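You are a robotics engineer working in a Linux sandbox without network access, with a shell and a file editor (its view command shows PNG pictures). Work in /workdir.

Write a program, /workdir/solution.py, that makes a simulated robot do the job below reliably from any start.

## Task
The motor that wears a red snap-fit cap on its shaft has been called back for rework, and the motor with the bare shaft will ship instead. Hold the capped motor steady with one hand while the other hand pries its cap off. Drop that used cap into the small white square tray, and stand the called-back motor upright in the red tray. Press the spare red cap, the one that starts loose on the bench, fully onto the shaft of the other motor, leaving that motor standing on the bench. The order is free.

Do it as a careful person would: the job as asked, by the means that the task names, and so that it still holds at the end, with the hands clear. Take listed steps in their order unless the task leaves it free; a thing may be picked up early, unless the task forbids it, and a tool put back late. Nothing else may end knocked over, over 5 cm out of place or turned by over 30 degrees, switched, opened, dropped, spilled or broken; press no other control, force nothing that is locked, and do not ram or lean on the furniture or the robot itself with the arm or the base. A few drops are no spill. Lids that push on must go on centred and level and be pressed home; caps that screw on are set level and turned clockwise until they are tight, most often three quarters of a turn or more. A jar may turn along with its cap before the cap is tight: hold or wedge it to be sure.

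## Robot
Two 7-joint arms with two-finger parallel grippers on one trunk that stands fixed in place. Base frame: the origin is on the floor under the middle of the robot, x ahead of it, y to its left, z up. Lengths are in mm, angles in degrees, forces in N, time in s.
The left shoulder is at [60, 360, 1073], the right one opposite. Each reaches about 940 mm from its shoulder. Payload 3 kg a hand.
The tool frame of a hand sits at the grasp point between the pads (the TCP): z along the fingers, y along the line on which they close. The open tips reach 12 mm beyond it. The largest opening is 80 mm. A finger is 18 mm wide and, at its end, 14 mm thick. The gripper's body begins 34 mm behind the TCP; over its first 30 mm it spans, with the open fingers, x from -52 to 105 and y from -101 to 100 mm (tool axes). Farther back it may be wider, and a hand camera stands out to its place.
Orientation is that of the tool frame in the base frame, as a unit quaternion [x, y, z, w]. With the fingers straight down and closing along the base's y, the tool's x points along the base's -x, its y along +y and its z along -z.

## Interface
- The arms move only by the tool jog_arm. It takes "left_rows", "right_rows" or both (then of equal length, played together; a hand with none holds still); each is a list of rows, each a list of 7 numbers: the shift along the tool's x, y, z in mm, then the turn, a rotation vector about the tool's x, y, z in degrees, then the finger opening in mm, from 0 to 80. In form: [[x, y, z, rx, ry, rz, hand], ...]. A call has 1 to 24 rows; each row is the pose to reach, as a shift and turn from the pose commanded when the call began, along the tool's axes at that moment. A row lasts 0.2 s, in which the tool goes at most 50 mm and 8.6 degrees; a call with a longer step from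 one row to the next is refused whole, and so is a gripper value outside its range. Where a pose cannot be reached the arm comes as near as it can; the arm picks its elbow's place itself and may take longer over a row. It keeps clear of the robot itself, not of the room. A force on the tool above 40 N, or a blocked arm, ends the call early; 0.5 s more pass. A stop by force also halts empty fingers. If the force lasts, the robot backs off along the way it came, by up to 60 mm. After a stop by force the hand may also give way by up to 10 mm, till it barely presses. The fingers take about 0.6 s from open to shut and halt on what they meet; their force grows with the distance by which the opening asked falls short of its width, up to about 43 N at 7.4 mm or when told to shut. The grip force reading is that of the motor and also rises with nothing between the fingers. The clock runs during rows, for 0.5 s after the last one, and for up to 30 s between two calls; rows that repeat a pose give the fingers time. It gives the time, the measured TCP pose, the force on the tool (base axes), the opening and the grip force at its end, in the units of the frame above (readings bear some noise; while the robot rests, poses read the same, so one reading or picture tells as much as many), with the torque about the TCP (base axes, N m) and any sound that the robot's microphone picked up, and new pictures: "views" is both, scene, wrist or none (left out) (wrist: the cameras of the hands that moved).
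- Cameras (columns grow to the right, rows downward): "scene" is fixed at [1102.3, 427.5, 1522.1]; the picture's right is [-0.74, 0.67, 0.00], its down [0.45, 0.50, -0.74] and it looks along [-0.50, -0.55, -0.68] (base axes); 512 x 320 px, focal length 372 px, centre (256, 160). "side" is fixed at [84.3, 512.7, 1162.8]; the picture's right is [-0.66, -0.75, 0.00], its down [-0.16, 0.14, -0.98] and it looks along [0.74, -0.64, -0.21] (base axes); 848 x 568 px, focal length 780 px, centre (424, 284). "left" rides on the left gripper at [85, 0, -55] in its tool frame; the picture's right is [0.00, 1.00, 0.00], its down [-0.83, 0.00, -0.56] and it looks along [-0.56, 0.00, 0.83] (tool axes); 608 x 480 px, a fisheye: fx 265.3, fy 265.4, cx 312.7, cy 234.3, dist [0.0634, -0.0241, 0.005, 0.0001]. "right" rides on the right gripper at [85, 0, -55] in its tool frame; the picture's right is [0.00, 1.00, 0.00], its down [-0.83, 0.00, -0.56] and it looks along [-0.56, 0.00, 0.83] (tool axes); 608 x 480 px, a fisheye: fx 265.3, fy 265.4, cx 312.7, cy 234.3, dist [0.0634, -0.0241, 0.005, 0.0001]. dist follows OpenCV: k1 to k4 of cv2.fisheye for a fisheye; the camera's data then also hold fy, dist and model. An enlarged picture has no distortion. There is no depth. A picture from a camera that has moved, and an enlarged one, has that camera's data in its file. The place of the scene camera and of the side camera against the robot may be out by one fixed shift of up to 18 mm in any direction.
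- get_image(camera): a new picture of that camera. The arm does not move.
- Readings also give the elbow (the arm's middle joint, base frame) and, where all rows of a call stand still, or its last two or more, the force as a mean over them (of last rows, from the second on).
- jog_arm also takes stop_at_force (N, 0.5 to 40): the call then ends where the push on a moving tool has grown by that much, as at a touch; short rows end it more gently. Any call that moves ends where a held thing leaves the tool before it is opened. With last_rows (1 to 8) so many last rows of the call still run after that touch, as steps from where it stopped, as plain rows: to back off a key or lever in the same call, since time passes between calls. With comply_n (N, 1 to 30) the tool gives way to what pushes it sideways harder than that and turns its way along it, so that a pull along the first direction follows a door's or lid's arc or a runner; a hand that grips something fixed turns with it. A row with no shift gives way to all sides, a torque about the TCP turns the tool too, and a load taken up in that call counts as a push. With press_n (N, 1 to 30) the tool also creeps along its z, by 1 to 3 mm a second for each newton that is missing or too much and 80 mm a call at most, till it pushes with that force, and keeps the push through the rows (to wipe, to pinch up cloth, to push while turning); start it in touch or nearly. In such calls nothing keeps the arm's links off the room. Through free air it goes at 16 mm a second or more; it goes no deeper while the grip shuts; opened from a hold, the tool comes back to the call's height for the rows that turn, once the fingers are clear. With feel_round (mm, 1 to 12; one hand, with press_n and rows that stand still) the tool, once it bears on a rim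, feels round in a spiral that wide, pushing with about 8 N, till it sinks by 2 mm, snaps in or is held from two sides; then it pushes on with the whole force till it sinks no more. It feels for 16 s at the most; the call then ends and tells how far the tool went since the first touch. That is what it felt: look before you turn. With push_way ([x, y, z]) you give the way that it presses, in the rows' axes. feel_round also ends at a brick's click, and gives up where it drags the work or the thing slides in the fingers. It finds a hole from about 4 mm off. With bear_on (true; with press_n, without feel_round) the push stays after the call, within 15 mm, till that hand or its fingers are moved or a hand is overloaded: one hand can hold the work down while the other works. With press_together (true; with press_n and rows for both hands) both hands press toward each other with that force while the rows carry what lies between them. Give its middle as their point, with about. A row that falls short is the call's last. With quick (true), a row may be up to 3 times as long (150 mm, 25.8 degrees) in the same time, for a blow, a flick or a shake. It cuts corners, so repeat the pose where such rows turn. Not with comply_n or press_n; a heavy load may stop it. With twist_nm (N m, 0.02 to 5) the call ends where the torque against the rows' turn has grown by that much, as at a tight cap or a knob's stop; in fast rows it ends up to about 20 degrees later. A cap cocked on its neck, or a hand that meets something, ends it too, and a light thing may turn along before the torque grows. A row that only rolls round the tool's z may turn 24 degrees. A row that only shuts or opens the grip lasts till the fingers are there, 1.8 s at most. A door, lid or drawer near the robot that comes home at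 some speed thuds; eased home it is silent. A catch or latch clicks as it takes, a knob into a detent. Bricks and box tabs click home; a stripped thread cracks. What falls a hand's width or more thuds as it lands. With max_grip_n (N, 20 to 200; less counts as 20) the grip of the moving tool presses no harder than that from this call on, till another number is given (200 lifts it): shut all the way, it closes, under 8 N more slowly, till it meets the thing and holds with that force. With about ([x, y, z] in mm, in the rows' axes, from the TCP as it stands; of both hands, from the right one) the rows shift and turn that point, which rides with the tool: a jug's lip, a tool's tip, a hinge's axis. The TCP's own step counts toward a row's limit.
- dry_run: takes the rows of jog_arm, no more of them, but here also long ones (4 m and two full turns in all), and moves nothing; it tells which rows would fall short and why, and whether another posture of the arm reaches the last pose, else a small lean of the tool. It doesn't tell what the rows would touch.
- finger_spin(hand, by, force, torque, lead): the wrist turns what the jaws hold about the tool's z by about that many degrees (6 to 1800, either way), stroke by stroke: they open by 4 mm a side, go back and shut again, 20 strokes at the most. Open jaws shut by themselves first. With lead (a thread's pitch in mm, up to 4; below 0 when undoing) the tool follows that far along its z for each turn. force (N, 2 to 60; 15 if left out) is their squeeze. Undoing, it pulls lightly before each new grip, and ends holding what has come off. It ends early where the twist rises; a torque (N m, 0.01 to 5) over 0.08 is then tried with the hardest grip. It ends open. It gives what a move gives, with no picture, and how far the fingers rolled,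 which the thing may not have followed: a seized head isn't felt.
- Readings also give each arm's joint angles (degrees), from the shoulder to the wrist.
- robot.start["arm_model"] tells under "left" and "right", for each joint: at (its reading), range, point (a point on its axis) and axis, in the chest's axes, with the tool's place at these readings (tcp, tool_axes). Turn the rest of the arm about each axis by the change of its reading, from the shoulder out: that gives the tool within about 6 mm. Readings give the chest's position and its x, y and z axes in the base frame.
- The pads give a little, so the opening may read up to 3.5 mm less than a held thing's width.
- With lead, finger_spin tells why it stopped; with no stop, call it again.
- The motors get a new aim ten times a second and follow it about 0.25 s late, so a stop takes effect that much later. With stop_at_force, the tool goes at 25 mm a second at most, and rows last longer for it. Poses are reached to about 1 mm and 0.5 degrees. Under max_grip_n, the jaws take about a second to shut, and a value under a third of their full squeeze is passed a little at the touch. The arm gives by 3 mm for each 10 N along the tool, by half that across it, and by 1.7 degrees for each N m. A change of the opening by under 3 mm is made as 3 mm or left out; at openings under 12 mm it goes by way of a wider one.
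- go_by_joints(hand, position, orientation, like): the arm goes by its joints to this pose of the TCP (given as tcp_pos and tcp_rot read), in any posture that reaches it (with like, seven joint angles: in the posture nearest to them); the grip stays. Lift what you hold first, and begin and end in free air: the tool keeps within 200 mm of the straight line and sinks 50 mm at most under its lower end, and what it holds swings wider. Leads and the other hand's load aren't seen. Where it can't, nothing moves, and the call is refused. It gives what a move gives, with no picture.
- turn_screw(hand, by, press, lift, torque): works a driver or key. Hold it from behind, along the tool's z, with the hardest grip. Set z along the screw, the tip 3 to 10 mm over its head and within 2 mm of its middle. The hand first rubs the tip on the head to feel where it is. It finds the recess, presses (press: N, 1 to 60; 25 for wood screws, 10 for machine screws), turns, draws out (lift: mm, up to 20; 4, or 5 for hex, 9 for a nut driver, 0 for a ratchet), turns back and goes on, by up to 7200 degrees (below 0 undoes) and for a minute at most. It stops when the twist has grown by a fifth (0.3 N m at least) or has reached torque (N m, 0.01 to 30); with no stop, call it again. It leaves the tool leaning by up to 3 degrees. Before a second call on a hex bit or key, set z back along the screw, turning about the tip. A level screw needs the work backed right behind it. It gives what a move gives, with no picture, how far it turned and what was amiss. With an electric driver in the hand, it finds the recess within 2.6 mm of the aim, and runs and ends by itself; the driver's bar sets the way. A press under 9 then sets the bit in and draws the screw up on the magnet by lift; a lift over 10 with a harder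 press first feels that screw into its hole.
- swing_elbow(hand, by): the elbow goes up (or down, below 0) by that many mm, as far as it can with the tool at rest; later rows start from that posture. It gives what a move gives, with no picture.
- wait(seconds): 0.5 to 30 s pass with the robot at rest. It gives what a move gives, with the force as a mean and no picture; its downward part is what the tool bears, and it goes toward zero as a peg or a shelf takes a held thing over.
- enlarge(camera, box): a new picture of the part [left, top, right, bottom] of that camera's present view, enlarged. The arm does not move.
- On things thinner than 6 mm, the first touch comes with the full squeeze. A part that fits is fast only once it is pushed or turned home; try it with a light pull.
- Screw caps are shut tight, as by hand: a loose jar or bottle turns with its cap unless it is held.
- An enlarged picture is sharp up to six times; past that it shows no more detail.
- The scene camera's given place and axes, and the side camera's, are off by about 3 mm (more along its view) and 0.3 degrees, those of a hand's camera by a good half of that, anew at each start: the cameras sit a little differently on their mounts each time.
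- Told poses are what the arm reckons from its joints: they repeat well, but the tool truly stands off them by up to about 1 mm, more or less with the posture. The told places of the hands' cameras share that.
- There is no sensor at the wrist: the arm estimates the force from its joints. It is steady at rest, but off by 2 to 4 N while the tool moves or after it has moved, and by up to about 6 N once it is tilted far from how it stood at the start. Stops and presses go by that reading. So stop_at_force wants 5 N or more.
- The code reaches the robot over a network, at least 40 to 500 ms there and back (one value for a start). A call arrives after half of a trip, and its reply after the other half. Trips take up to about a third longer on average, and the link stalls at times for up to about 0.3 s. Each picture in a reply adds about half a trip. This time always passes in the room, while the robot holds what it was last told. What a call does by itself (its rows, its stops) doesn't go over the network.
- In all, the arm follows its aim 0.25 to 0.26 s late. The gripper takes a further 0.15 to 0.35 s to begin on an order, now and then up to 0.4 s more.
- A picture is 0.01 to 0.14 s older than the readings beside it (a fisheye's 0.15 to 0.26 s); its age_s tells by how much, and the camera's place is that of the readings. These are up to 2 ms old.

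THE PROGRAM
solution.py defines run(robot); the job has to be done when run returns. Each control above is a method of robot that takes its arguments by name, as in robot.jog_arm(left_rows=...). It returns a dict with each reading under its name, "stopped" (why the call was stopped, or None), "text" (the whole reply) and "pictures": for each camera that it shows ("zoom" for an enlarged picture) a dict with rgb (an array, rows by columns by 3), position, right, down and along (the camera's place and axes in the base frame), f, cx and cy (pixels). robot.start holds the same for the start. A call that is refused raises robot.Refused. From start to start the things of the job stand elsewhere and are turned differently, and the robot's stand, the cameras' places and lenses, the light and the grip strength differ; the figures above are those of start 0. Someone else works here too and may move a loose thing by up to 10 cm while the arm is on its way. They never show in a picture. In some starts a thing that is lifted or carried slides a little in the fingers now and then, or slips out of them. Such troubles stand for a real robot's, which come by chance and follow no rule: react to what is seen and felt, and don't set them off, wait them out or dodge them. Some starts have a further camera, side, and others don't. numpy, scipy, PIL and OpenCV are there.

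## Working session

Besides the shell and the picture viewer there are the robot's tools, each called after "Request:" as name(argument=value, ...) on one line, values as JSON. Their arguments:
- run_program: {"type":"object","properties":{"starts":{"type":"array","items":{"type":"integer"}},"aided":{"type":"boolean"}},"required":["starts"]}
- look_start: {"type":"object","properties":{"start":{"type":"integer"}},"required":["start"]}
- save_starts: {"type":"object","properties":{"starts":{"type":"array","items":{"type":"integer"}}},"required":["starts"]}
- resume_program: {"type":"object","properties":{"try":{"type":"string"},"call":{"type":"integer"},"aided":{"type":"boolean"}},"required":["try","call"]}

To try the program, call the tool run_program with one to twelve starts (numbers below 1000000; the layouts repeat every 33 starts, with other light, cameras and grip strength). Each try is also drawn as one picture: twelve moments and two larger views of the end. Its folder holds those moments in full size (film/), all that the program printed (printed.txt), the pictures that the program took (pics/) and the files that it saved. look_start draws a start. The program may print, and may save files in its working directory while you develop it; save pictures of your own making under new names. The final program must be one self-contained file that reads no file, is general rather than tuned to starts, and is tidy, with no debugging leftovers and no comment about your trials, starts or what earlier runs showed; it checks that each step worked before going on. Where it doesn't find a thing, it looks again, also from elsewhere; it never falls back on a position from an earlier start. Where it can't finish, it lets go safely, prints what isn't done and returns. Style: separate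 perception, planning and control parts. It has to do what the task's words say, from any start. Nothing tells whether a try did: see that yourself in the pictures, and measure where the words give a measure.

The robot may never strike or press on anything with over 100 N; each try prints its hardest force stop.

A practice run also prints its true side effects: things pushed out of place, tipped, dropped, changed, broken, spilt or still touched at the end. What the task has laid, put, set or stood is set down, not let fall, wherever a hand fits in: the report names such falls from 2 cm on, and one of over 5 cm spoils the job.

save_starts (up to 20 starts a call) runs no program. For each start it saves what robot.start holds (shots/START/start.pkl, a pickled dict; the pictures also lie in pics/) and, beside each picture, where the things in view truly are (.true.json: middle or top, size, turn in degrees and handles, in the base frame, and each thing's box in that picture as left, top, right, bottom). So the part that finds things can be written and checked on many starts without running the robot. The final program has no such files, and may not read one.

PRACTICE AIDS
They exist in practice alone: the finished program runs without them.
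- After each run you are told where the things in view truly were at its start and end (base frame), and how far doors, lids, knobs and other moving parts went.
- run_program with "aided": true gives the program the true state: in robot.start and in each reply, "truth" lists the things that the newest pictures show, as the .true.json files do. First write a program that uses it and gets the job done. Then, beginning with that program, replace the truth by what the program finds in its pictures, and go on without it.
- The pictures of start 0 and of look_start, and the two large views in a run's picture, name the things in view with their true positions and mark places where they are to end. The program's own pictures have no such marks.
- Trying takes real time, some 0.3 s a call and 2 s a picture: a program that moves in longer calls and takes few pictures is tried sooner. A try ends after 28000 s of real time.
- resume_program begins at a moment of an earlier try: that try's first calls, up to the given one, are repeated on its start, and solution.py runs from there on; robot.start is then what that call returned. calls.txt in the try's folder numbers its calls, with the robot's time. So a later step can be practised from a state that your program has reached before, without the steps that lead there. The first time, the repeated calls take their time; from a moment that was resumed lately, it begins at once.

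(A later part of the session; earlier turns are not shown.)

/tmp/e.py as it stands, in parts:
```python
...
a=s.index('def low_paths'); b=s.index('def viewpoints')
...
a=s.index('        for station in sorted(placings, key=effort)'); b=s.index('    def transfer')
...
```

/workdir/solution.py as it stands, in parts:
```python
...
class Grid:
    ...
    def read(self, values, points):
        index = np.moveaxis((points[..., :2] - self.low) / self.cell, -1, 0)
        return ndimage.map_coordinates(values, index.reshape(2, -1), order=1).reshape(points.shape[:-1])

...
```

```bash
cd /workdir && cat final.py && python final.py && cat src/b2_view.py
```

```text
"""solution.py from src/, without the trace calls."""
import ast,glob
s=''.join(open(f).read() for f in sorted(glob.glob('/workdir/src/*.py')))
drop=set()
for n in ast.walk(ast.parse(s)):
    if isinstance(n,ast.Expr) and isinstance(n.value,ast.Call) and getattr(n.value.func,'id','')=='trace':
        drop|=set(range(n.lineno,n.end_lineno+1))
s='\n'.join(l for i,l in enumerate(s.split('\n'),1) if i not in drop).rstrip()+'\n'
ast.parse(s); assert 'trace' not in s
open('/workdir/solution.py','w').write(s)
# =============================================================================
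# Perception
# =============================================================================

def ramp(value, zero, one):
    return np.clip((value - zero) / (one - zero), 0, 1)


def usual(values, default):
    """The median of many pixels' values; the default if there are only a few."""
    return float(np.median(values)) if len(values) > 500 else default


def sample(image, uv):
    """Bilinear values of a picture at pixel positions of any array shape."""
    flat = uv.reshape(-1, 2).astype(np.float32)
    padded = np.resize(flat, (len(flat) // 1024 + 1, 1024, 2))
    values = cv2.remap(image, padded, None, cv2.INTER_LINEAR, borderMode=cv2.BORDER_REPLICATE)
    return values.reshape((-1,) + image.shape[2:])[:len(flat)].reshape(uv.shape[:-1] + image.shape[2:])


def tones_of(rgb):
    """Brightness on a scale on which edges in the shade count as much as edges in the light."""
    return 16 * np.sqrt(np.float32(rgb) + 10)


class View:
    """One picture: its camera, its colour classes, and what the robot hides in it."""

    STRIDE = 4
    FISHEYE_LIMIT = np.radians(62)

    def __init__(self, picture, robot_balls):
        self.rgb = np.ascontiguousarray(picture["rgb"], np.uint8)
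        self.size = np.array(self.rgb.shape[1::-1])
        axes = np.column_stack([picture["right"], picture["down"], picture["along"]])
        self.camera = Pose(np.array(picture["position"], float), axes)
        self.eye = self.camera.p
        self.focal = np.array([picture["f"], picture.get("fy", picture["f"])])
        self.centre = np.array([picture["cx"], picture["cy"]]) - 0.5
        self.bend = np.array(picture["dist"]) if picture.get("model") == "fisheye" else None
        self.robot_balls = robot_balls

    def _bent(self, angle):
        return angle * np.polyval(np.r_[self.bend[::-1], 1], angle ** 2)

    def project(self, points):
        """Pixel positions; far outside the picture for points outside the lens's field."""
        local = self.camera.to_local(points)
        if self.bend is None:
            scale, inside = 1 / np.maximum(local[..., 2], 1), local[..., 2] > 1
        else:
            off_axis = np.hypot(local[..., 0], local[..., 1]) + 1e-9
            angle = np.arctan2(off_axis, local[..., 2])
            scale, inside = self._bent(angle) / off_axis, angle < self.FISHEYE_LIMIT
        return np.where(inside[..., None], self.centre + self.focal * local[..., :2] * scale[..., None], -1e3)

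    def rays(self, uv):
        plane = (uv - self.centre) / self.focal
        if self.bend is not None:
            radius = np.linalg.norm(plane, axis=-1, keepdims=True) + 1e-9
            angles = np.linspace(0, 1.5, 150)
            plane = plane * np.tan(np.interp(radius, self._bent(angles), angles)) / radius
        return unit(np.concatenate([plane, np.ones(plane.shape[:-1] + (1,))], -1)) @ self.camera.R.T

    def mm_per_pixel(self, point):
        return np.linalg.norm(point - self.eye) / self.focal[0]

    @cached_property
    def _robot_depth(self):
        columns, rows = (np.arange(self.STRIDE / 2, n + self.STRIDE, self.STRIDE) for n in self.size)
        rays = self.rays(lattice(columns, rows)).astype(np.float32)
        depth = np.full(len(rays), np.inf, np.float32)
        for *centre, radius in self.robot_balls:
            offset = (centre - self.eye).astype(np.float32)
            radius += 1.0 if radius < 5 else 3.0
            if np.linalg.norm(offset) > radius + 15:
                along = rays @ offset
                hit = (along > 0) & (offset @ offset - along ** 2 < radius ** 2)
                depth[hit] = np.minimum(depth[hit], along[hit])
        return depth.reshape(len(columns), len(rows))

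    def locate(self, points):
        """Pixel positions of the points, and which are in the picture and not behind the robot."""
        uv = self.project(points)
        inside = ((uv > 2) & (uv < self.size - 3)).all(-1)
        cell = (np.clip(uv, 0, self.size - 1) / self.STRIDE).astype(int)
        nearer = np.linalg.norm(points - self.eye, axis=-1) < self._robot_depth[cell[..., 0], cell[..., 1]]
        return uv, inside & nearer

    @cached_property
    def _white(self):
        """A hand camera has the white gripper along its lower edge; else the brightest greys serve."""
        if self.bend is not None:
            width, height = self.size
            return np.median(self.rgb[height - 40:height - 10, width // 2 - 60:width // 2 + 60], (0, 1))
        pixels = self.rgb[::3, ::3].reshape(-1, 3)
        greys = pixels[pixels.min(1) > np.maximum(0.75 * pixels.max(1), 120)]
        return np.median(greys, 0) if len(greys) > 200 else np.full(3, 170.0)

    @cached_property
    def colours(self):
        """How well each pixel fits each colour class, from 0 to 1."""
        log = np.log((cv2.GaussianBlur(np.float32(self.rgb), (0, 0), 0.8) + 6) / np.float32(self._white + 6))
        over_red, over_blue, light = log[..., 1] - log[..., 0], log[..., 1] - log[..., 2], log.max(-1)
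        mat = usual(over_blue[(over_red > 0.17) & (over_blue > 0.03)], 0.25)
        floor = max(usual(over_blue[(over_red > 0.05) & (over_blue < mat / 2) & (light > -0.7)], 0.0), -0.16)
        green = np.maximum(ramp(over_red, 0.08, 0.2) * ramp(over_blue, 0.25 * mat, 0.55 * mat),
                           ramp(over_red, 0.2, 0.3))
        green *= ramp((over_blue - floor) / (mat - floor), 0.3, 0.55)
        red = ramp(-over_red, 0.55, 0.9)
        brown = ramp(-over_red, 0.02, 0.12) * ramp(over_blue, 0.1, 0.2) * (1 - red)
        grey = ramp(np.abs(over_red + 0.02), 0.24, 0.12) * ramp(np.abs(over_blue - 0.02), 0.26, 0.15)
        black = ramp(light, -0.8, -1.1) * ramp(np.abs(over_red - 0.05), 0.4, 0.2)
        dark = np.maximum(black, 0.8 * grey * ramp(light, -0.2, -0.5)) * (1 - green)
        return {"green": green, "red": red, "brown": brown, "pale": grey * ramp(light, -1.15, -0.85), "dark": dark,
                "any": np.full((2, 2), 0.7, np.float32)}

    @cached_property
    def cardboard(self):
        """The larger brown areas."""
        return cv2.morphologyEx(cv2.medianBlur(self.colours["brown"], 5), cv2.MORPH_OPEN, np.ones((11, 11)))

    @cached_property
    def gradients(self):
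        tones = cv2.GaussianBlur(tones_of(self.rgb), (0, 0), 1.2 if self.bend is None else 0.7)
        return [cv2.Sobel(tones, cv2.CV_32F, *order, scale=1 / 8) for order in ((1, 0), (0, 1))]


def unhidden(view, points, others):
    """Which points neither a carton nor one of the other things hides from the camera."""
    free = sample(view.cardboard, view.project(points)) < 0.5
    for other in others:
        eye = other.pose.to_local(view.eye)
        entry = other.shape.entry(eye, other.pose.to_local(points) - eye).min(0)
        hidden = entry < 0.99
        if other.shape.hollow and other.upright and hidden.any():
            at = eye + np.where(hidden, entry, 0)[:, None] * (other.pose.to_local(points) - eye)
            hidden &= (np.abs(at[:, :2]) > other.shape.hollow).any(1)
        free &= ~hidden
    return free


def match_edges(thing, view, reach, others):
    """For points on the thing's edges: the offset in mm to the picture's edge, and its strength.

    Also gives the points, and the direction in space along which each offset counts.
    """
    scale = view.mm_per_pixel(thing.middle)
    pitch = max(1.5 * scale, thing.shape.prisms[0][0] / 25)
    local, runs = thing.shape.edge_points(thing.pose.to_local(view.eye), pitch)
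    points, runs = thing.pose.to_world(local), runs @ thing.pose.R.T
    keep = view.locate(points)[1] & unhidden(view, points, others)
    points, runs = points[keep], runs[keep]
    across = unit(np.cross(runs, points - view.eye))
    uv = view.project(points)
    along = unit(view.project(points + 0.1 * runs) - uv)
    normal = along[:, ::-1] * [-1, 1]
    pixels_per_mm = 10 * np.sum((view.project(points + 0.1 * across) - uv) * normal, 1)
    offsets = np.linspace(-1, 1, 25) * max(reach, 2.5 * scale)
    probes = uv[:, None] + (pixels_per_mm[:, None] * offsets)[..., None] * normal[:, None]
    dx, dy = (sample(g, probes) for g in view.gradients)
    crossing, lengthwise = (np.linalg.norm(dx * d[:, None, :1] + dy * d[:, None, 1:], axis=-1) for d in (normal, along))
    before, here, after = crossing[:, :-2], crossing[:, 1:-1], crossing[:, 2:]
    peak = (here >= before) & (here > after) & (here > 1.5 * lengthwise[:, 1:-1])
    merit = peak * np.sqrt(here) * (1 - 0.6 * np.abs(offsets[1:-1]) / offsets[-1])
    best = (np.arange(len(points)), merit.argmax(1))
    between = (before - after)[best] / np.minimum(2 * (before - 2 * here + after)[best], -1e-6)
    offset = offsets[1:-1][best[1]] + np.clip(between, -0.5, 0.5) * (offsets[1] - offsets[0])
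    return offset, peak[best] * ramp(here[best], 1.0, 5.0), points, across


ON_BENCH = (30.0, 30.0, 0.01, 0.01, 0.01, 20.0)    # how far a fit may shift and turn a thing
ANY_HEIGHT = (30.0, 30.0, 10.0, 0.01, 0.01, 20.0)
IN_FINGERS = (5.0, 0.5, 5.0, 0.3, 8.0, 0.3)


def fit(thing, views, freedom=ON_BENCH, reach=5.0, others=(), axes=np.eye(3)):
    """Move the thing, along and about the given axes, till its edges lie on the pictures' edges."""
    freedom, moved = np.array(freedom), np.zeros(6)
    for search in np.geomspace(reach, 0.7, 9):
        normal, pull = np.diag(1 / freedom ** 2), -moved / freedom ** 2
        if thing.shape is CAP:    # it is round, so it is not turned about its axis
            normal[3:, 3:] += 1e4 * np.outer(thing.axis @ axes, thing.axis @ axes)
        middle = thing.middle
        for view in views:
            offset, strength, points, across = match_edges(thing, view, search, others)
            spread = max(0.4 * search, view.mm_per_pixel(middle))
            weight = strength / (spread ** 2 + offset ** 2) / 4
            effect = np.hstack([across @ axes, np.radians(np.cross(points - middle, across)) @ axes])
            normal += effect.T @ (effect * weight[:, None])
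            pull += effect.T @ (weight * offset)
        step = np.linalg.solve(normal, pull)
        moved += step
        swing = from_rotvec(axes @ step[3:])
        thing = thing.at(Pose(middle + axes @ step[:3] + swing @ (thing.pose.p - middle), swing @ thing.pose.R))
    return thing


def colour_match(thing, view, others):
    """Sum and count of the class values on the thing, the same of its main class beside it, and its share in sight."""
    prism = thing.shape.prisms[0]
    radius = 1.25 * np.linalg.norm([prism[0], prism[1], prism[4] / 2])
    sight = unit(thing.middle - view.eye)
    across = unit(np.cross(sight, [0.6, 0.8, 0.0]))
    steps = np.linspace(-radius, radius, 36)
    rays = thing.middle + lattice(steps, steps) @ [across, np.cross(sight, across)] - view.eye
    entries = thing.shape.entry(thing.pose.to_local(view.eye), rays @ thing.pose.R)
    on = np.isfinite(entries.min(0))
    points = view.eye + rays * np.where(on, entries.min(0), 1.0)[:, None]
    uv, seen = view.locate(points)
    seen &= unhidden(view, points, others)
    values = np.array([sample(view.colours[solid.colour], uv) for solid in thing.shape.solids])
    beside = ndimage.binary_dilation(on.reshape(36, 36), iterations=3).ravel() & ~on
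    beside &= (points + 200 * unit(rays))[:, 2] < thing.middle[2] - prism[0]    # not the far background
    inside = values[entries.argmin(0), np.arange(len(rays))][on & seen]
    outside = sample(view.colours[thing.shape.rests[0].colour], uv)[beside & seen]
    return inside.sum(), len(inside), outside.sum(), len(outside), (on & seen).sum() / max(on.sum(), 1)


@dataclass(frozen=True)
class Evidence:
    edges: float     # share of the edges that the pictures show
    colour: float    # how far the colours agree, on the thing and beside it
    seen: float      # share of the thing that is in sight, in the picture that shows most

    @property
    def score(self):
        return self.edges * max(self.colour, 0.0) * min(self.seen / 0.6, 1.0)


def evidence(thing, views, others=()):
    hits, sums, seen = [np.zeros(1)], np.zeros(4), 0.0
    for view in views:
        slack = max(1.0, 1.6 * view.mm_per_pixel(thing.middle))
        offset, strength, _, _ = match_edges(thing, view, 2 * slack, others)
        hits.append(strength * ramp(np.abs(offset), 1.3 * slack, 0.7 * slack))
        *counts, share = colour_match(thing, view, others)
        sums += np.array(counts) / max(view.mm_per_pixel(thing.middle) / 1.5, 1) ** 3
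        seen = max(seen, share)
    colour = sums[0] / max(sums[1], 1) - 0.7 * sums[2] / max(sums[3], 150)
    return Evidence(np.concatenate(hits).mean(), colour, seen)


def snugness(thing, view, others=()):
    """The share of the thing's edges that lie within a fraction of a millimetre of the picture's."""
    offset, strength, _, _ = match_edges(thing, view, 1.0, others)
    return np.sum(strength * ramp(np.abs(offset), 0.7, 0.2)) / max(len(offset), 1)


def finger_shape(opening):
    """The two fingertips in the tool's frame."""
    solids = []
    for side in (-1, 1):
        def section(half_x, inner, outer):
            return rectangle(half_x, (outer - inner) / 2, (0, side * (opening + inner + outer) / 2))
        solids += [column(section(8.8, 0, 10), -4.2, 10.8, "dark"),
                   column(section(8.8, 10, 14.5), -4.2, 10.8, "pale"),
                   Solid(section(10.5, 17, 25.5), section(9, 7.3, 15.8), -21.2, -4.2, "pale")]
    return Shape(tuple(solids), ((9, 9, 0, -5, 10),), (), 0.0)


def mount_error(picture, tool, opening):
    """How far a hand camera truly sits from its told place, judged by the fingers; in tool axes."""
    view = View(picture, np.zeros((0, 4)))
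    tries = []
    for shift in lattice([-2.5, 0, 2.5], [-2.5, 0, 2.5], [0]) @ view.camera.R.T:
        fingers = fit(Thing(finger_shape(opening), tool.shifted(shift)), [view], (5, 5, 5, 0.01, 0.01, 0.01), 2.5)
        tries.append((snugness(fingers, view), -tool.to_local(fingers.pose.p)))
    return max(tries, key=lambda found: found[0])[1]
```

```bash
cd /workdir && python final.py && wc -l solution.py && awk 'length>120' solution.py | wc -l && python - <<'EOF'
import ast,re,collections
s=open('/workdir/solution.py').read()
t=ast.parse(s)
names=[n.name for n in ast.walk(t) if isinstance(n,(ast.FunctionDef,ast.ClassDef))]+[n.id for a in t.body if isinstance(a,ast.Assign) for tg in a.targets for n in ast.walk(tg) if isinstance(n,ast.Name)]
c=collections.Counter(re.findall(r'\w+',s))
print([n for n in names if c[n]<2])
EOF
python -c "import solution"; md5sum solution.py; df -h /workdir | tail -1
```

```text
2130 solution.py
0
['run', '__matmul__']
9b6a8c40a0c6ad1eda58cfa3f6f7f6ac  solution.py
/dev/vda        252G  5.5G   76G   7% /
```

Request:
run_program(starts=[174,175,176,177,178,179])

```text
start 174: the program ran to its end; ended at 382 s after 174 calls; force stops 0; side effects: none; picture: runs/030_start174/film.png
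truly, at the start (base frame, mm): finished motor middle [844.0, 207.0, 833.0], turned 15.0 degrees; shaft cap middle [844.0, 206.0, 895.0], turned 15.0 degrees; white counting cup middle [881.0, -404.0, 811.0], turned -123.0 degrees; red rework tray top [909.0, 61.0, 795.0], turned 1.0 degrees; finished motor middle [727.0, -50.0, 833.0], turned 29.0 degrees; motor shaft middle [728.0, -51.0, 890.0], turned to -0.0 degrees (shut 0.0, open 360.0); front carton flap middle [675.0, -602.0, 982.0], turned to 128.4 degrees (shut 0.0, open 150.0)
truly, at the end (base frame, mm): finished motor middle [882.0, 63.0, 837.0], turned 30.0 degrees; shaft cap middle [872.0, -392.0, 802.0], turned 50.0 degrees; white counting cup middle [881.0, -404.0, 811.0], turned -123.0 degrees; red rework tray top [909.0, 61.0, 795.0], turned 1.0 degrees; finished motor middle [727.0, -50.0, 833.0], turned 29.0 degrees; front carton flap middle [675.0, -602.0, 982.0], turned to 128.4 degrees (shut 0.0, open 150.0)
truly, parts that move: motor shaft turns from 0 (shut) to 360 (open) degrees: -0 at the start, -0 to -0 on the way, 0 at the end; front carton flap turns from 0 (shut) to 150 (open) degrees: 128.4 at the start, 128.4 to 132.2 on the way, 128.4 at the end; back carton flap turns from 0 (shut) to 150 (open) degrees: 135.3 at the start, 135.3 to 135.3 on the way, 135.3 at the end; packing bench left drawer slides from 0 (shut) to 340 (open) mm: 63.5 at the start, 63.5 to 63.5 on the way, 63.5 at the end; blow-off box blow button slides from 0 (shut) to 4 (open) mm: -0 at the start, -0 to -0 on the way, -0 at the end; blow-off box power switch turns from 0 (shut) to 90 (open) degrees: 0 at the start, 0 to 0 on the way, 0 at the end; front carton flap turns from 0 (shut) to 150 (open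) degrees: 128.4 at the start, 128.4 to 128.4 on the way, 128.4 at the end; front carton flap turns from 0 (shut) to 150 (open) degrees: 132.2 at the start, 132.2 to 132.2 on the way, 132.2 at the end
Setback: stopped in row 7 (left hand): the held thing left the tool; the commanded pose is now the measured one
The job is done.

start 175: the program ran to its end; ended at 348 s after 134 calls; force stops 0; side effects: none; picture: runs/030_start175/film.png
truly, at the start (base frame, mm): finished motor middle [710.0, 21.0, 836.0], turned -116.0 degrees; shaft cap middle [709.0, 22.0, 898.0], turned -116.0 degrees; white counting cup middle [830.0, -353.0, 814.0], turned -142.0 degrees; red rework tray top [891.0, -31.0, 798.0], turned 174.0 degrees; finished motor middle [638.0, -68.0, 836.0], turned -26.0 degrees; motor shaft middle [637.0, -69.0, 893.0], turned to 0.0 degrees (shut 0.0, open 360.0); blow-off box blow button middle [842.0, 435.0, 848.0], slid to -0.0 (shut 0.0, open 4.0); front carton flap middle [615.0, -666.0, 985.0], turned to 128.4 degrees (shut 0.0, open 150.0); desiccant sachet middle [927.0, 136.0, 798.0]; red rework tray middle [891.0, -31.0, 816.0], turned 174.0 degrees
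truly, at the end (base frame, mm): finished motor middle [869.0, -29.0, 840.0], turned -66.0 degrees; shaft cap middle [830.0, -349.0, 810.0], turned -122.0 degrees; white counting cup middle [830.0, -353.0, 814.0], turned -142.0 degrees; red rework tray top [891.0, -31.0, 798.0], turned 174.0 degrees; finished motor middle [638.0, -68.0, 836.0], turned -26.0 degrees; front carton flap middle [615.0, -666.0, 985.0], turned to 128.4 degrees (shut 0.0, open 150.0); shipping carton middle [694.0, -674.0, 876.0], turned -96.0 degrees; back carton flap middle [776.0, -683.0, 981.0], turned to 138.4 degrees (shut 0.0, open 150.0)
truly, parts that move: motor shaft turns from 0 (shut) to 360 (open) degrees: 0 at the start, 0 to 0 on the way, -0 at the end; blow-off box blow button slides from 0 (shut) to 4 (open) mm: -0 at the start, -0 to -0 on the way, -0 at the end; front carton flap turns from 0 (shut) to 150 (open) degrees: 128.4 at the start, 128.4 to 145.9 on the way, 128.4 at the end; back carton flap turns from 0 (shut) to 150 (open) degrees: 138.4 at the start, 138.4 to 138.4 on the way, 138.4 at the end; packing bench left drawer slides from 0 (shut) to 340 (open) mm: 0 at the start, 0 to 0 on the way, 0 at the end; blow-off box power switch turns from 0 (shut) to 90 (open) degrees: 0 at the start, 0 to 0 on the way, 0 at the end; blow-off box guard lid turns from 0 (shut) to 100 (open) degrees: -0 at the start, -0 to -0 on the way, -0 at the end; front carton flap turns from 0 (shut) to 150 (open) degrees: 128.4 at the start, 128.4 to 128.4 on the way, 128.4 at the end
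The job is done.

start 176: the program ran to its end; ended at 625 s after 264 calls; force stops 0; side effects: none; picture: runs/030_start176/film.png
truly, at the start (base frame, mm): finished motor middle [697.0, 31.0, 836.0], turned -22.0 degrees; shaft cap middle [697.0, 30.0, 898.0], turned -22.0 degrees; white counting cup middle [735.0, -344.0, 814.0], turned 47.0 degrees; red rework tray top [866.0, -5.0, 798.0], turned 89.0 degrees; finished motor middle [551.0, -303.0, 836.0], turned -161.0 degrees; motor shaft middle [551.0, -302.0, 894.0], turned to 0.0 degrees (shut 0.0, open 360.0); red rework tray middle [866.0, -5.0, 817.0], turned 89.0 degrees; front carton flap middle [578.0, -645.0, 979.0], turned to 146.2 degrees (shut 0.0, open 150.0); desiccant sachet middle [901.0, 155.0, 799.0]; blow-off box blow button middle [817.0, 454.0, 848.0], slid to -0.0 (shut 0.0, open 4.0); shaft cap middle [805.0, -177.0, 807.0], turned 84.0 degrees; packing bench left drawer middle [735.0, -59.0, 684.0], slid to 0.0 (shut 0.0, open 340.0); desiccant sachet middle [1010.0, 143.0, 799.0]
truly, at the end (base frame, mm): finished motor middle [866.0, -5.0, 840.0], turned 14.0 degrees; shaft cap middle [734.0, -342.0, 806.0], turned 90.0 degrees; white counting cup middle [735.0, -343.0, 814.0], turned 47.0 degrees; red rework tray top [866.0, -5.0, 798.0], turned 89.0 degrees; finished motor middle [552.0, -303.0, 836.0], turned -161.0 degrees; front carton flap middle [578.0, -645.0, 979.0], turned to 146.2 degrees (shut 0.0, open 150.0); back carton flap middle [742.0, -663.0, 985.0], turned to 130.2 degrees (shut 0.0, open 150.0); shipping carton middle [663.0, -654.0, 877.0], turned -96.0 degrees; shaft cap middle [551.0, -302.0, 898.0], turned 83.0 degrees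; motor shaft middle [551.0, -302.0, 894.0], turned to 0.0 degrees (shut 0.0, open 360.0)
truly, parts that move: motor shaft turns from 0 (shut) to 360 (open) degrees: 0 at the start, 0 to 0 on the way, 0 at the end; front carton flap turns from 0 (shut) to 150 (open) degrees: 146.2 at the start, 146.2 to 146.2 on the way, 146.2 at the end; blow-off box blow button slides from 0 (shut) to 4 (open) mm: -0 at the start, -0 to -0 on the way, -0 at the end; packing bench left drawer slides from 0 (shut) to 340 (open) mm: 0 at the start, 0 to 0 on the way, 0 at the end; back carton flap turns from 0 (shut) to 150 (open) degrees: 130.2 at the start, 130.2 to 130.2 on the way, 130.2 at the end; blow-off box power switch turns from 0 (shut) to 90 (open) degrees: 0 at the start, 0 to 0 on the way, 0 at the end; front carton flap turns from 0 (shut) to 150 (open) degrees: 146.2 at the start, 146.2 to 146.2 on the way, 146.2 at the end; front carton flap turns from 0 (shut) to 150 (open) degrees: 119.4 at the start, 119.4 to 119.4 on the way, 119.4 at the end
Setback: stopped in row 10 (right hand): the held thing left the tool; the commanded pose is now the measured one
Setback: stopped in row 24 (right hand): the held thing left the tool; the commanded pose is now the measured one
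Setback: the used cap did not come to rest where it should
The job is done.

start 177: the program ran to its end; ended at 343 s after 155 calls; force stops 0; side effects: none; picture: runs/030_start177/film.png
truly, at the start (base frame, mm): finished motor middle [726.0, 297.0, 838.0], turned -19.0 degrees; shaft cap middle [726.0, 296.0, 900.0], turned -19.0 degrees; white counting cup middle [833.0, -223.0, 816.0], turned -135.0 degrees; red rework tray top [839.0, 143.0, 800.0], turned -173.0 degrees; finished motor middle [594.0, -12.0, 838.0], turned -142.0 degrees; motor shaft middle [594.0, -11.0, 896.0], turned to -0.0 degrees (shut 0.0, open 360.0); shaft cap middle [820.0, -30.0, 808.0], turned 97.0 degrees; blow-off box guard lid middle [628.0, 864.0, 930.0], turned to -0.0 degrees (shut 0.0, open 100.0); blow-off box power switch middle [675.0, 669.0, 850.0], turned to 0.0 degrees (shut 0.0, open 90.0); blow-off box blow button middle [691.0, 588.0, 850.0], slid to -0.0 (shut 0.0, open 4.0); front carton flap middle [711.0, -536.0, 988.0], turned to 124.0 degrees (shut 0.0, open 150.0); red rework tray middle [839.0, 143.0, 818.0], turned -173.0 degrees
truly, at the end (base frame, mm): finished motor middle [839.0, 146.0, 842.0], turned 7.0 degrees; shaft cap middle [837.0, -223.0, 812.0], turned -100.0 degrees; white counting cup middle [833.0, -223.0, 816.0], turned -135.0 degrees; finished motor middle [595.0, -12.0, 838.0], turned -142.0 degrees; front carton flap middle [711.0, -536.0, 988.0], turned to 124.0 degrees (shut 0.0, open 150.0); blow-off box power switch middle [675.0, 669.0, 850.0], turned to 0.0 degrees (shut 0.0, open 90.0); blow-off box guard lid middle [628.0, 864.0, 930.0], turned to -0.0 degrees (shut 0.0, open 100.0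); blow-off box blow button middle [691.0, 588.0, 850.0], slid to -0.0 (shut 0.0, open 4.0)
truly, parts that move: motor shaft turns from 0 (shut) to 360 (open) degrees: -0 at the start, -0.3 to -0 on the way, -0 at the end; blow-off box guard lid turns from 0 (shut) to 100 (open) degrees: -0 at the start, -0 to -0 on the way, -0 at the end; blow-off box power switch turns from 0 (shut) to 90 (open) degrees: 0 at the start, 0 to 0 on the way, 0 at the end; blow-off box blow button slides from 0 (shut) to 4 (open) mm: -0 at the start, -0 to -0 on the way, -0 at the end; front carton flap turns from 0 (shut) to 150 (open) degrees: 124 at the start, 124 to 124 on the way, 124 at the end; back carton flap turns from 0 (shut) to 150 (open) degrees: 144.1 at the start, 144.1 to 144.1 on the way, 144.1 at the end; packing bench left drawer slides from 0 (shut) to 340 (open) mm: 0 at the start, 0 to 0 on the way, 0 at the end; front carton flap turns from 0 (shut) to 150 (open) degrees: 124 at the start, 124 to 124 on the way, 124 at the end
The job is done.

start 178: the program ran to its end; ended at 316 s after 136 calls; force stops 0; side effects: none; picture: runs/030_start178/film.png
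truly, at the start (base frame, mm): finished motor middle [695.0, 198.0, 842.0], turned 180.0 degrees; shaft cap middle [695.0, 199.0, 904.0], turned 180.0 degrees; white counting cup middle [804.0, -241.0, 820.0], turned -29.0 degrees; red rework tray top [862.0, 150.0, 804.0], turned -175.0 degrees; finished motor middle [643.0, -60.0, 842.0], turned 130.0 degrees; motor shaft middle [643.0, -59.0, 900.0], turned to 0.0 degrees (shut 0.0, open 360.0); front carton flap middle [709.0, -524.0, 993.0], turned to 122.8 degrees (shut 0.0, open 150.0); blow-off box blow button middle [730.0, 600.0, 854.0], slid to -0.0 (shut 0.0, open 4.0); shaft cap middle [836.0, -23.0, 813.0], turned 95.0 degrees; desiccant sachet middle [868.0, 321.0, 805.0]; shipping carton middle [786.0, -518.0, 883.0], turned -85.0 degrees; back carton flap middle [861.0, -512.0, 994.0], turned to 119.4 degrees (shut 0.0, open 150.0)
truly, at the end (base frame, mm): finished motor middle [836.0, 146.0, 846.0], turned 140.0 degrees; shaft cap middle [805.0, -231.0, 812.0], turned -172.0 degrees; white counting cup middle [804.0, -241.0, 820.0], turned -29.0 degrees; red rework tray top [862.0, 150.0, 804.0], turned -175.0 degrees; finished motor middle [643.0, -60.0, 842.0], turned 130.0 degrees; front carton flap middle [709.0, -524.0, 993.0], turned to 122.8 degrees (shut 0.0, open 150.0)
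truly, parts that move: motor shaft turns from 0 (shut) to 360 (open) degrees: 0 at the start, 0 to 0.1 on the way, 0 at the end; front carton flap turns from 0 (shut) to 150 (open) degrees: 122.8 at the start, 122.8 to 122.8 on the way, 122.8 at the end; blow-off box blow button slides from 0 (shut) to 4 (open) mm: -0 at the start, -0 to -0 on the way, -0 at the end; back carton flap turns from 0 (shut) to 150 (open) degrees: 119.4 at the start, 119.4 to 119.4 on the way, 119.4 at the end; packing bench left drawer slides from 0 (shut) to 340 (open) mm: 0 at the start, 0 to 0 on the way, 0 at the end; blow-off box power switch turns from 0 (shut) to 90 (open) degrees: 0 at the start, 0 to 0 on the way, 0 at the end; front carton flap turns from 0 (shut) to 150 (open) degrees: 122.8 at the start, 122.8 to 122.8 on the way, 122.8 at the end; front carton flap turns from 0 (shut) to 150 (open) degrees: 129.7 at the start, 129.7 to 129.7 on the way, 129.7 at the end
The job is done.

start 179: the program ran to its end; ended at 377 s after 153 calls; force stops 0; side effects: none; picture: runs/030_start179/film.png
truly, at the start (base frame, mm): finished motor middle [783.0, 321.0, 852.0], turned 102.0 degrees; shaft cap middle [784.0, 322.0, 914.0], turned 102.0 degrees; white counting cup middle [877.0, -319.0, 830.0], turned -57.0 degrees; red rework tray top [875.0, 176.0, 814.0], turned 95.0 degrees; finished motor middle [740.0, -32.0, 852.0], turned -22.0 degrees; motor shaft middle [739.0, -33.0, 910.0], turned to -0.0 degrees (shut 0.0, open 360.0); front carton flap middle [734.0, -506.0, 999.0], turned to 135.3 degrees (shut 0.0, open 150.0); shaft cap middle [876.0, -6.0, 822.0], turned 93.0 degrees
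truly, at the end (base frame, mm): finished motor middle [876.0, 177.0, 856.0], turned 5.0 degrees; shaft cap middle [888.0, -348.0, 822.0], turned -5.0 degrees; white counting cup middle [877.0, -319.0, 830.0], turned -57.0 degrees; red rework tray top [875.0, 176.0, 814.0], turned 95.0 degrees; finished motor middle [738.0, -31.0, 852.0], turned -22.0 degrees; front carton flap middle [734.0, -506.0, 999.0], turned to 135.3 degrees (shut 0.0, open 150.0)
truly, parts that move: motor shaft turns from 0 (shut) to 360 (open) degrees: -0 at the start, -0 to -0 on the way, -0 at the end; front carton flap turns from 0 (shut) to 150 (open) degrees: 135.3 at the start, 135.3 to 135.3 on the way, 135.3 at the end; back carton flap turns from 0 (shut) to 150 (open) degrees: 144.1 at the start, 144.1 to 144.1 on the way, 144.1 at the end; blow-off box blow button slides from 0 (shut) to 4 (open) mm: -0 at the start, -0 to -0 on the way, -0 at the end; packing bench left drawer slides from 0 (shut) to 340 (open) mm: 29.2 at the start, 29.2 to 29.2 on the way, 29.2 at the end; blow-off box power switch turns from 0 (shut) to 90 (open) degrees: 0 at the start, 0 to 0 on the way, 0 at the end; front carton flap turns from 0 (shut) to 150 (open) degrees: 135.3 at the start, 135.3 to 135.3 on the way, 135.3 at the end; front carton flap turns from 0 (shut) to 150 (open) degrees: 142.7 at the start, 142.7 to 142.7 on the way, 142.7 at the end
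The job is done.
```

```bash
cd /workdir && grep -n -E "stopped|left the" runs/030_start176/calls.txt | cut -c1-220; echo; head -3 runs/030_start176/calls.txt | cut -c1-200; ls runs/030_start176/pics | grep png | tr '\n' ' '
```

```text
1 0.8 s get_image
2 1.2 s get_image
3 1.7 s get_image
000_left.png 000_right.png 000_scene.png 000_side.png 001_left.png 002_right.png 003_scene.png 004_side.png 011_left.png 017_right.png 021_right.png 024_right.png 028_right.png 032_right.png 038_right.png 040_right.png 041_zoom.png 058_left.png 064_right.png 068_right.png 071_right.png 075_right.png 078_right.png 082_right.png 084_right.png 085_zoom.png 100_left.png 105_right.png 109_right.png 112_right.png 115_right.png 119_right.png 124_right.png 126_right.png 127_zoom.png 134_right.png 143_right.png 148_right.png 150_right.png 151_zoom.png 157_right.png 159_right.png 160_zoom.png 168_right.png 170_right.png 171_zoom.png 173_right.png 174_zoom.png 193_left.png 195_left.png 196_zoom.png 204_right.png 206_right.png 207_zoom.png 215_right.png 217_right.png 232_left.png 237_right.png 241_right.png 244_right.png 247_right.png 250_right.png 254_right.png 256_right.png 260_right.png 262_right.png 263_zoom.png 269_right.png 271_right.png 281_left.png 287_right.png 290_right.png 293_right.png 296_right.png 299_right.png 
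```

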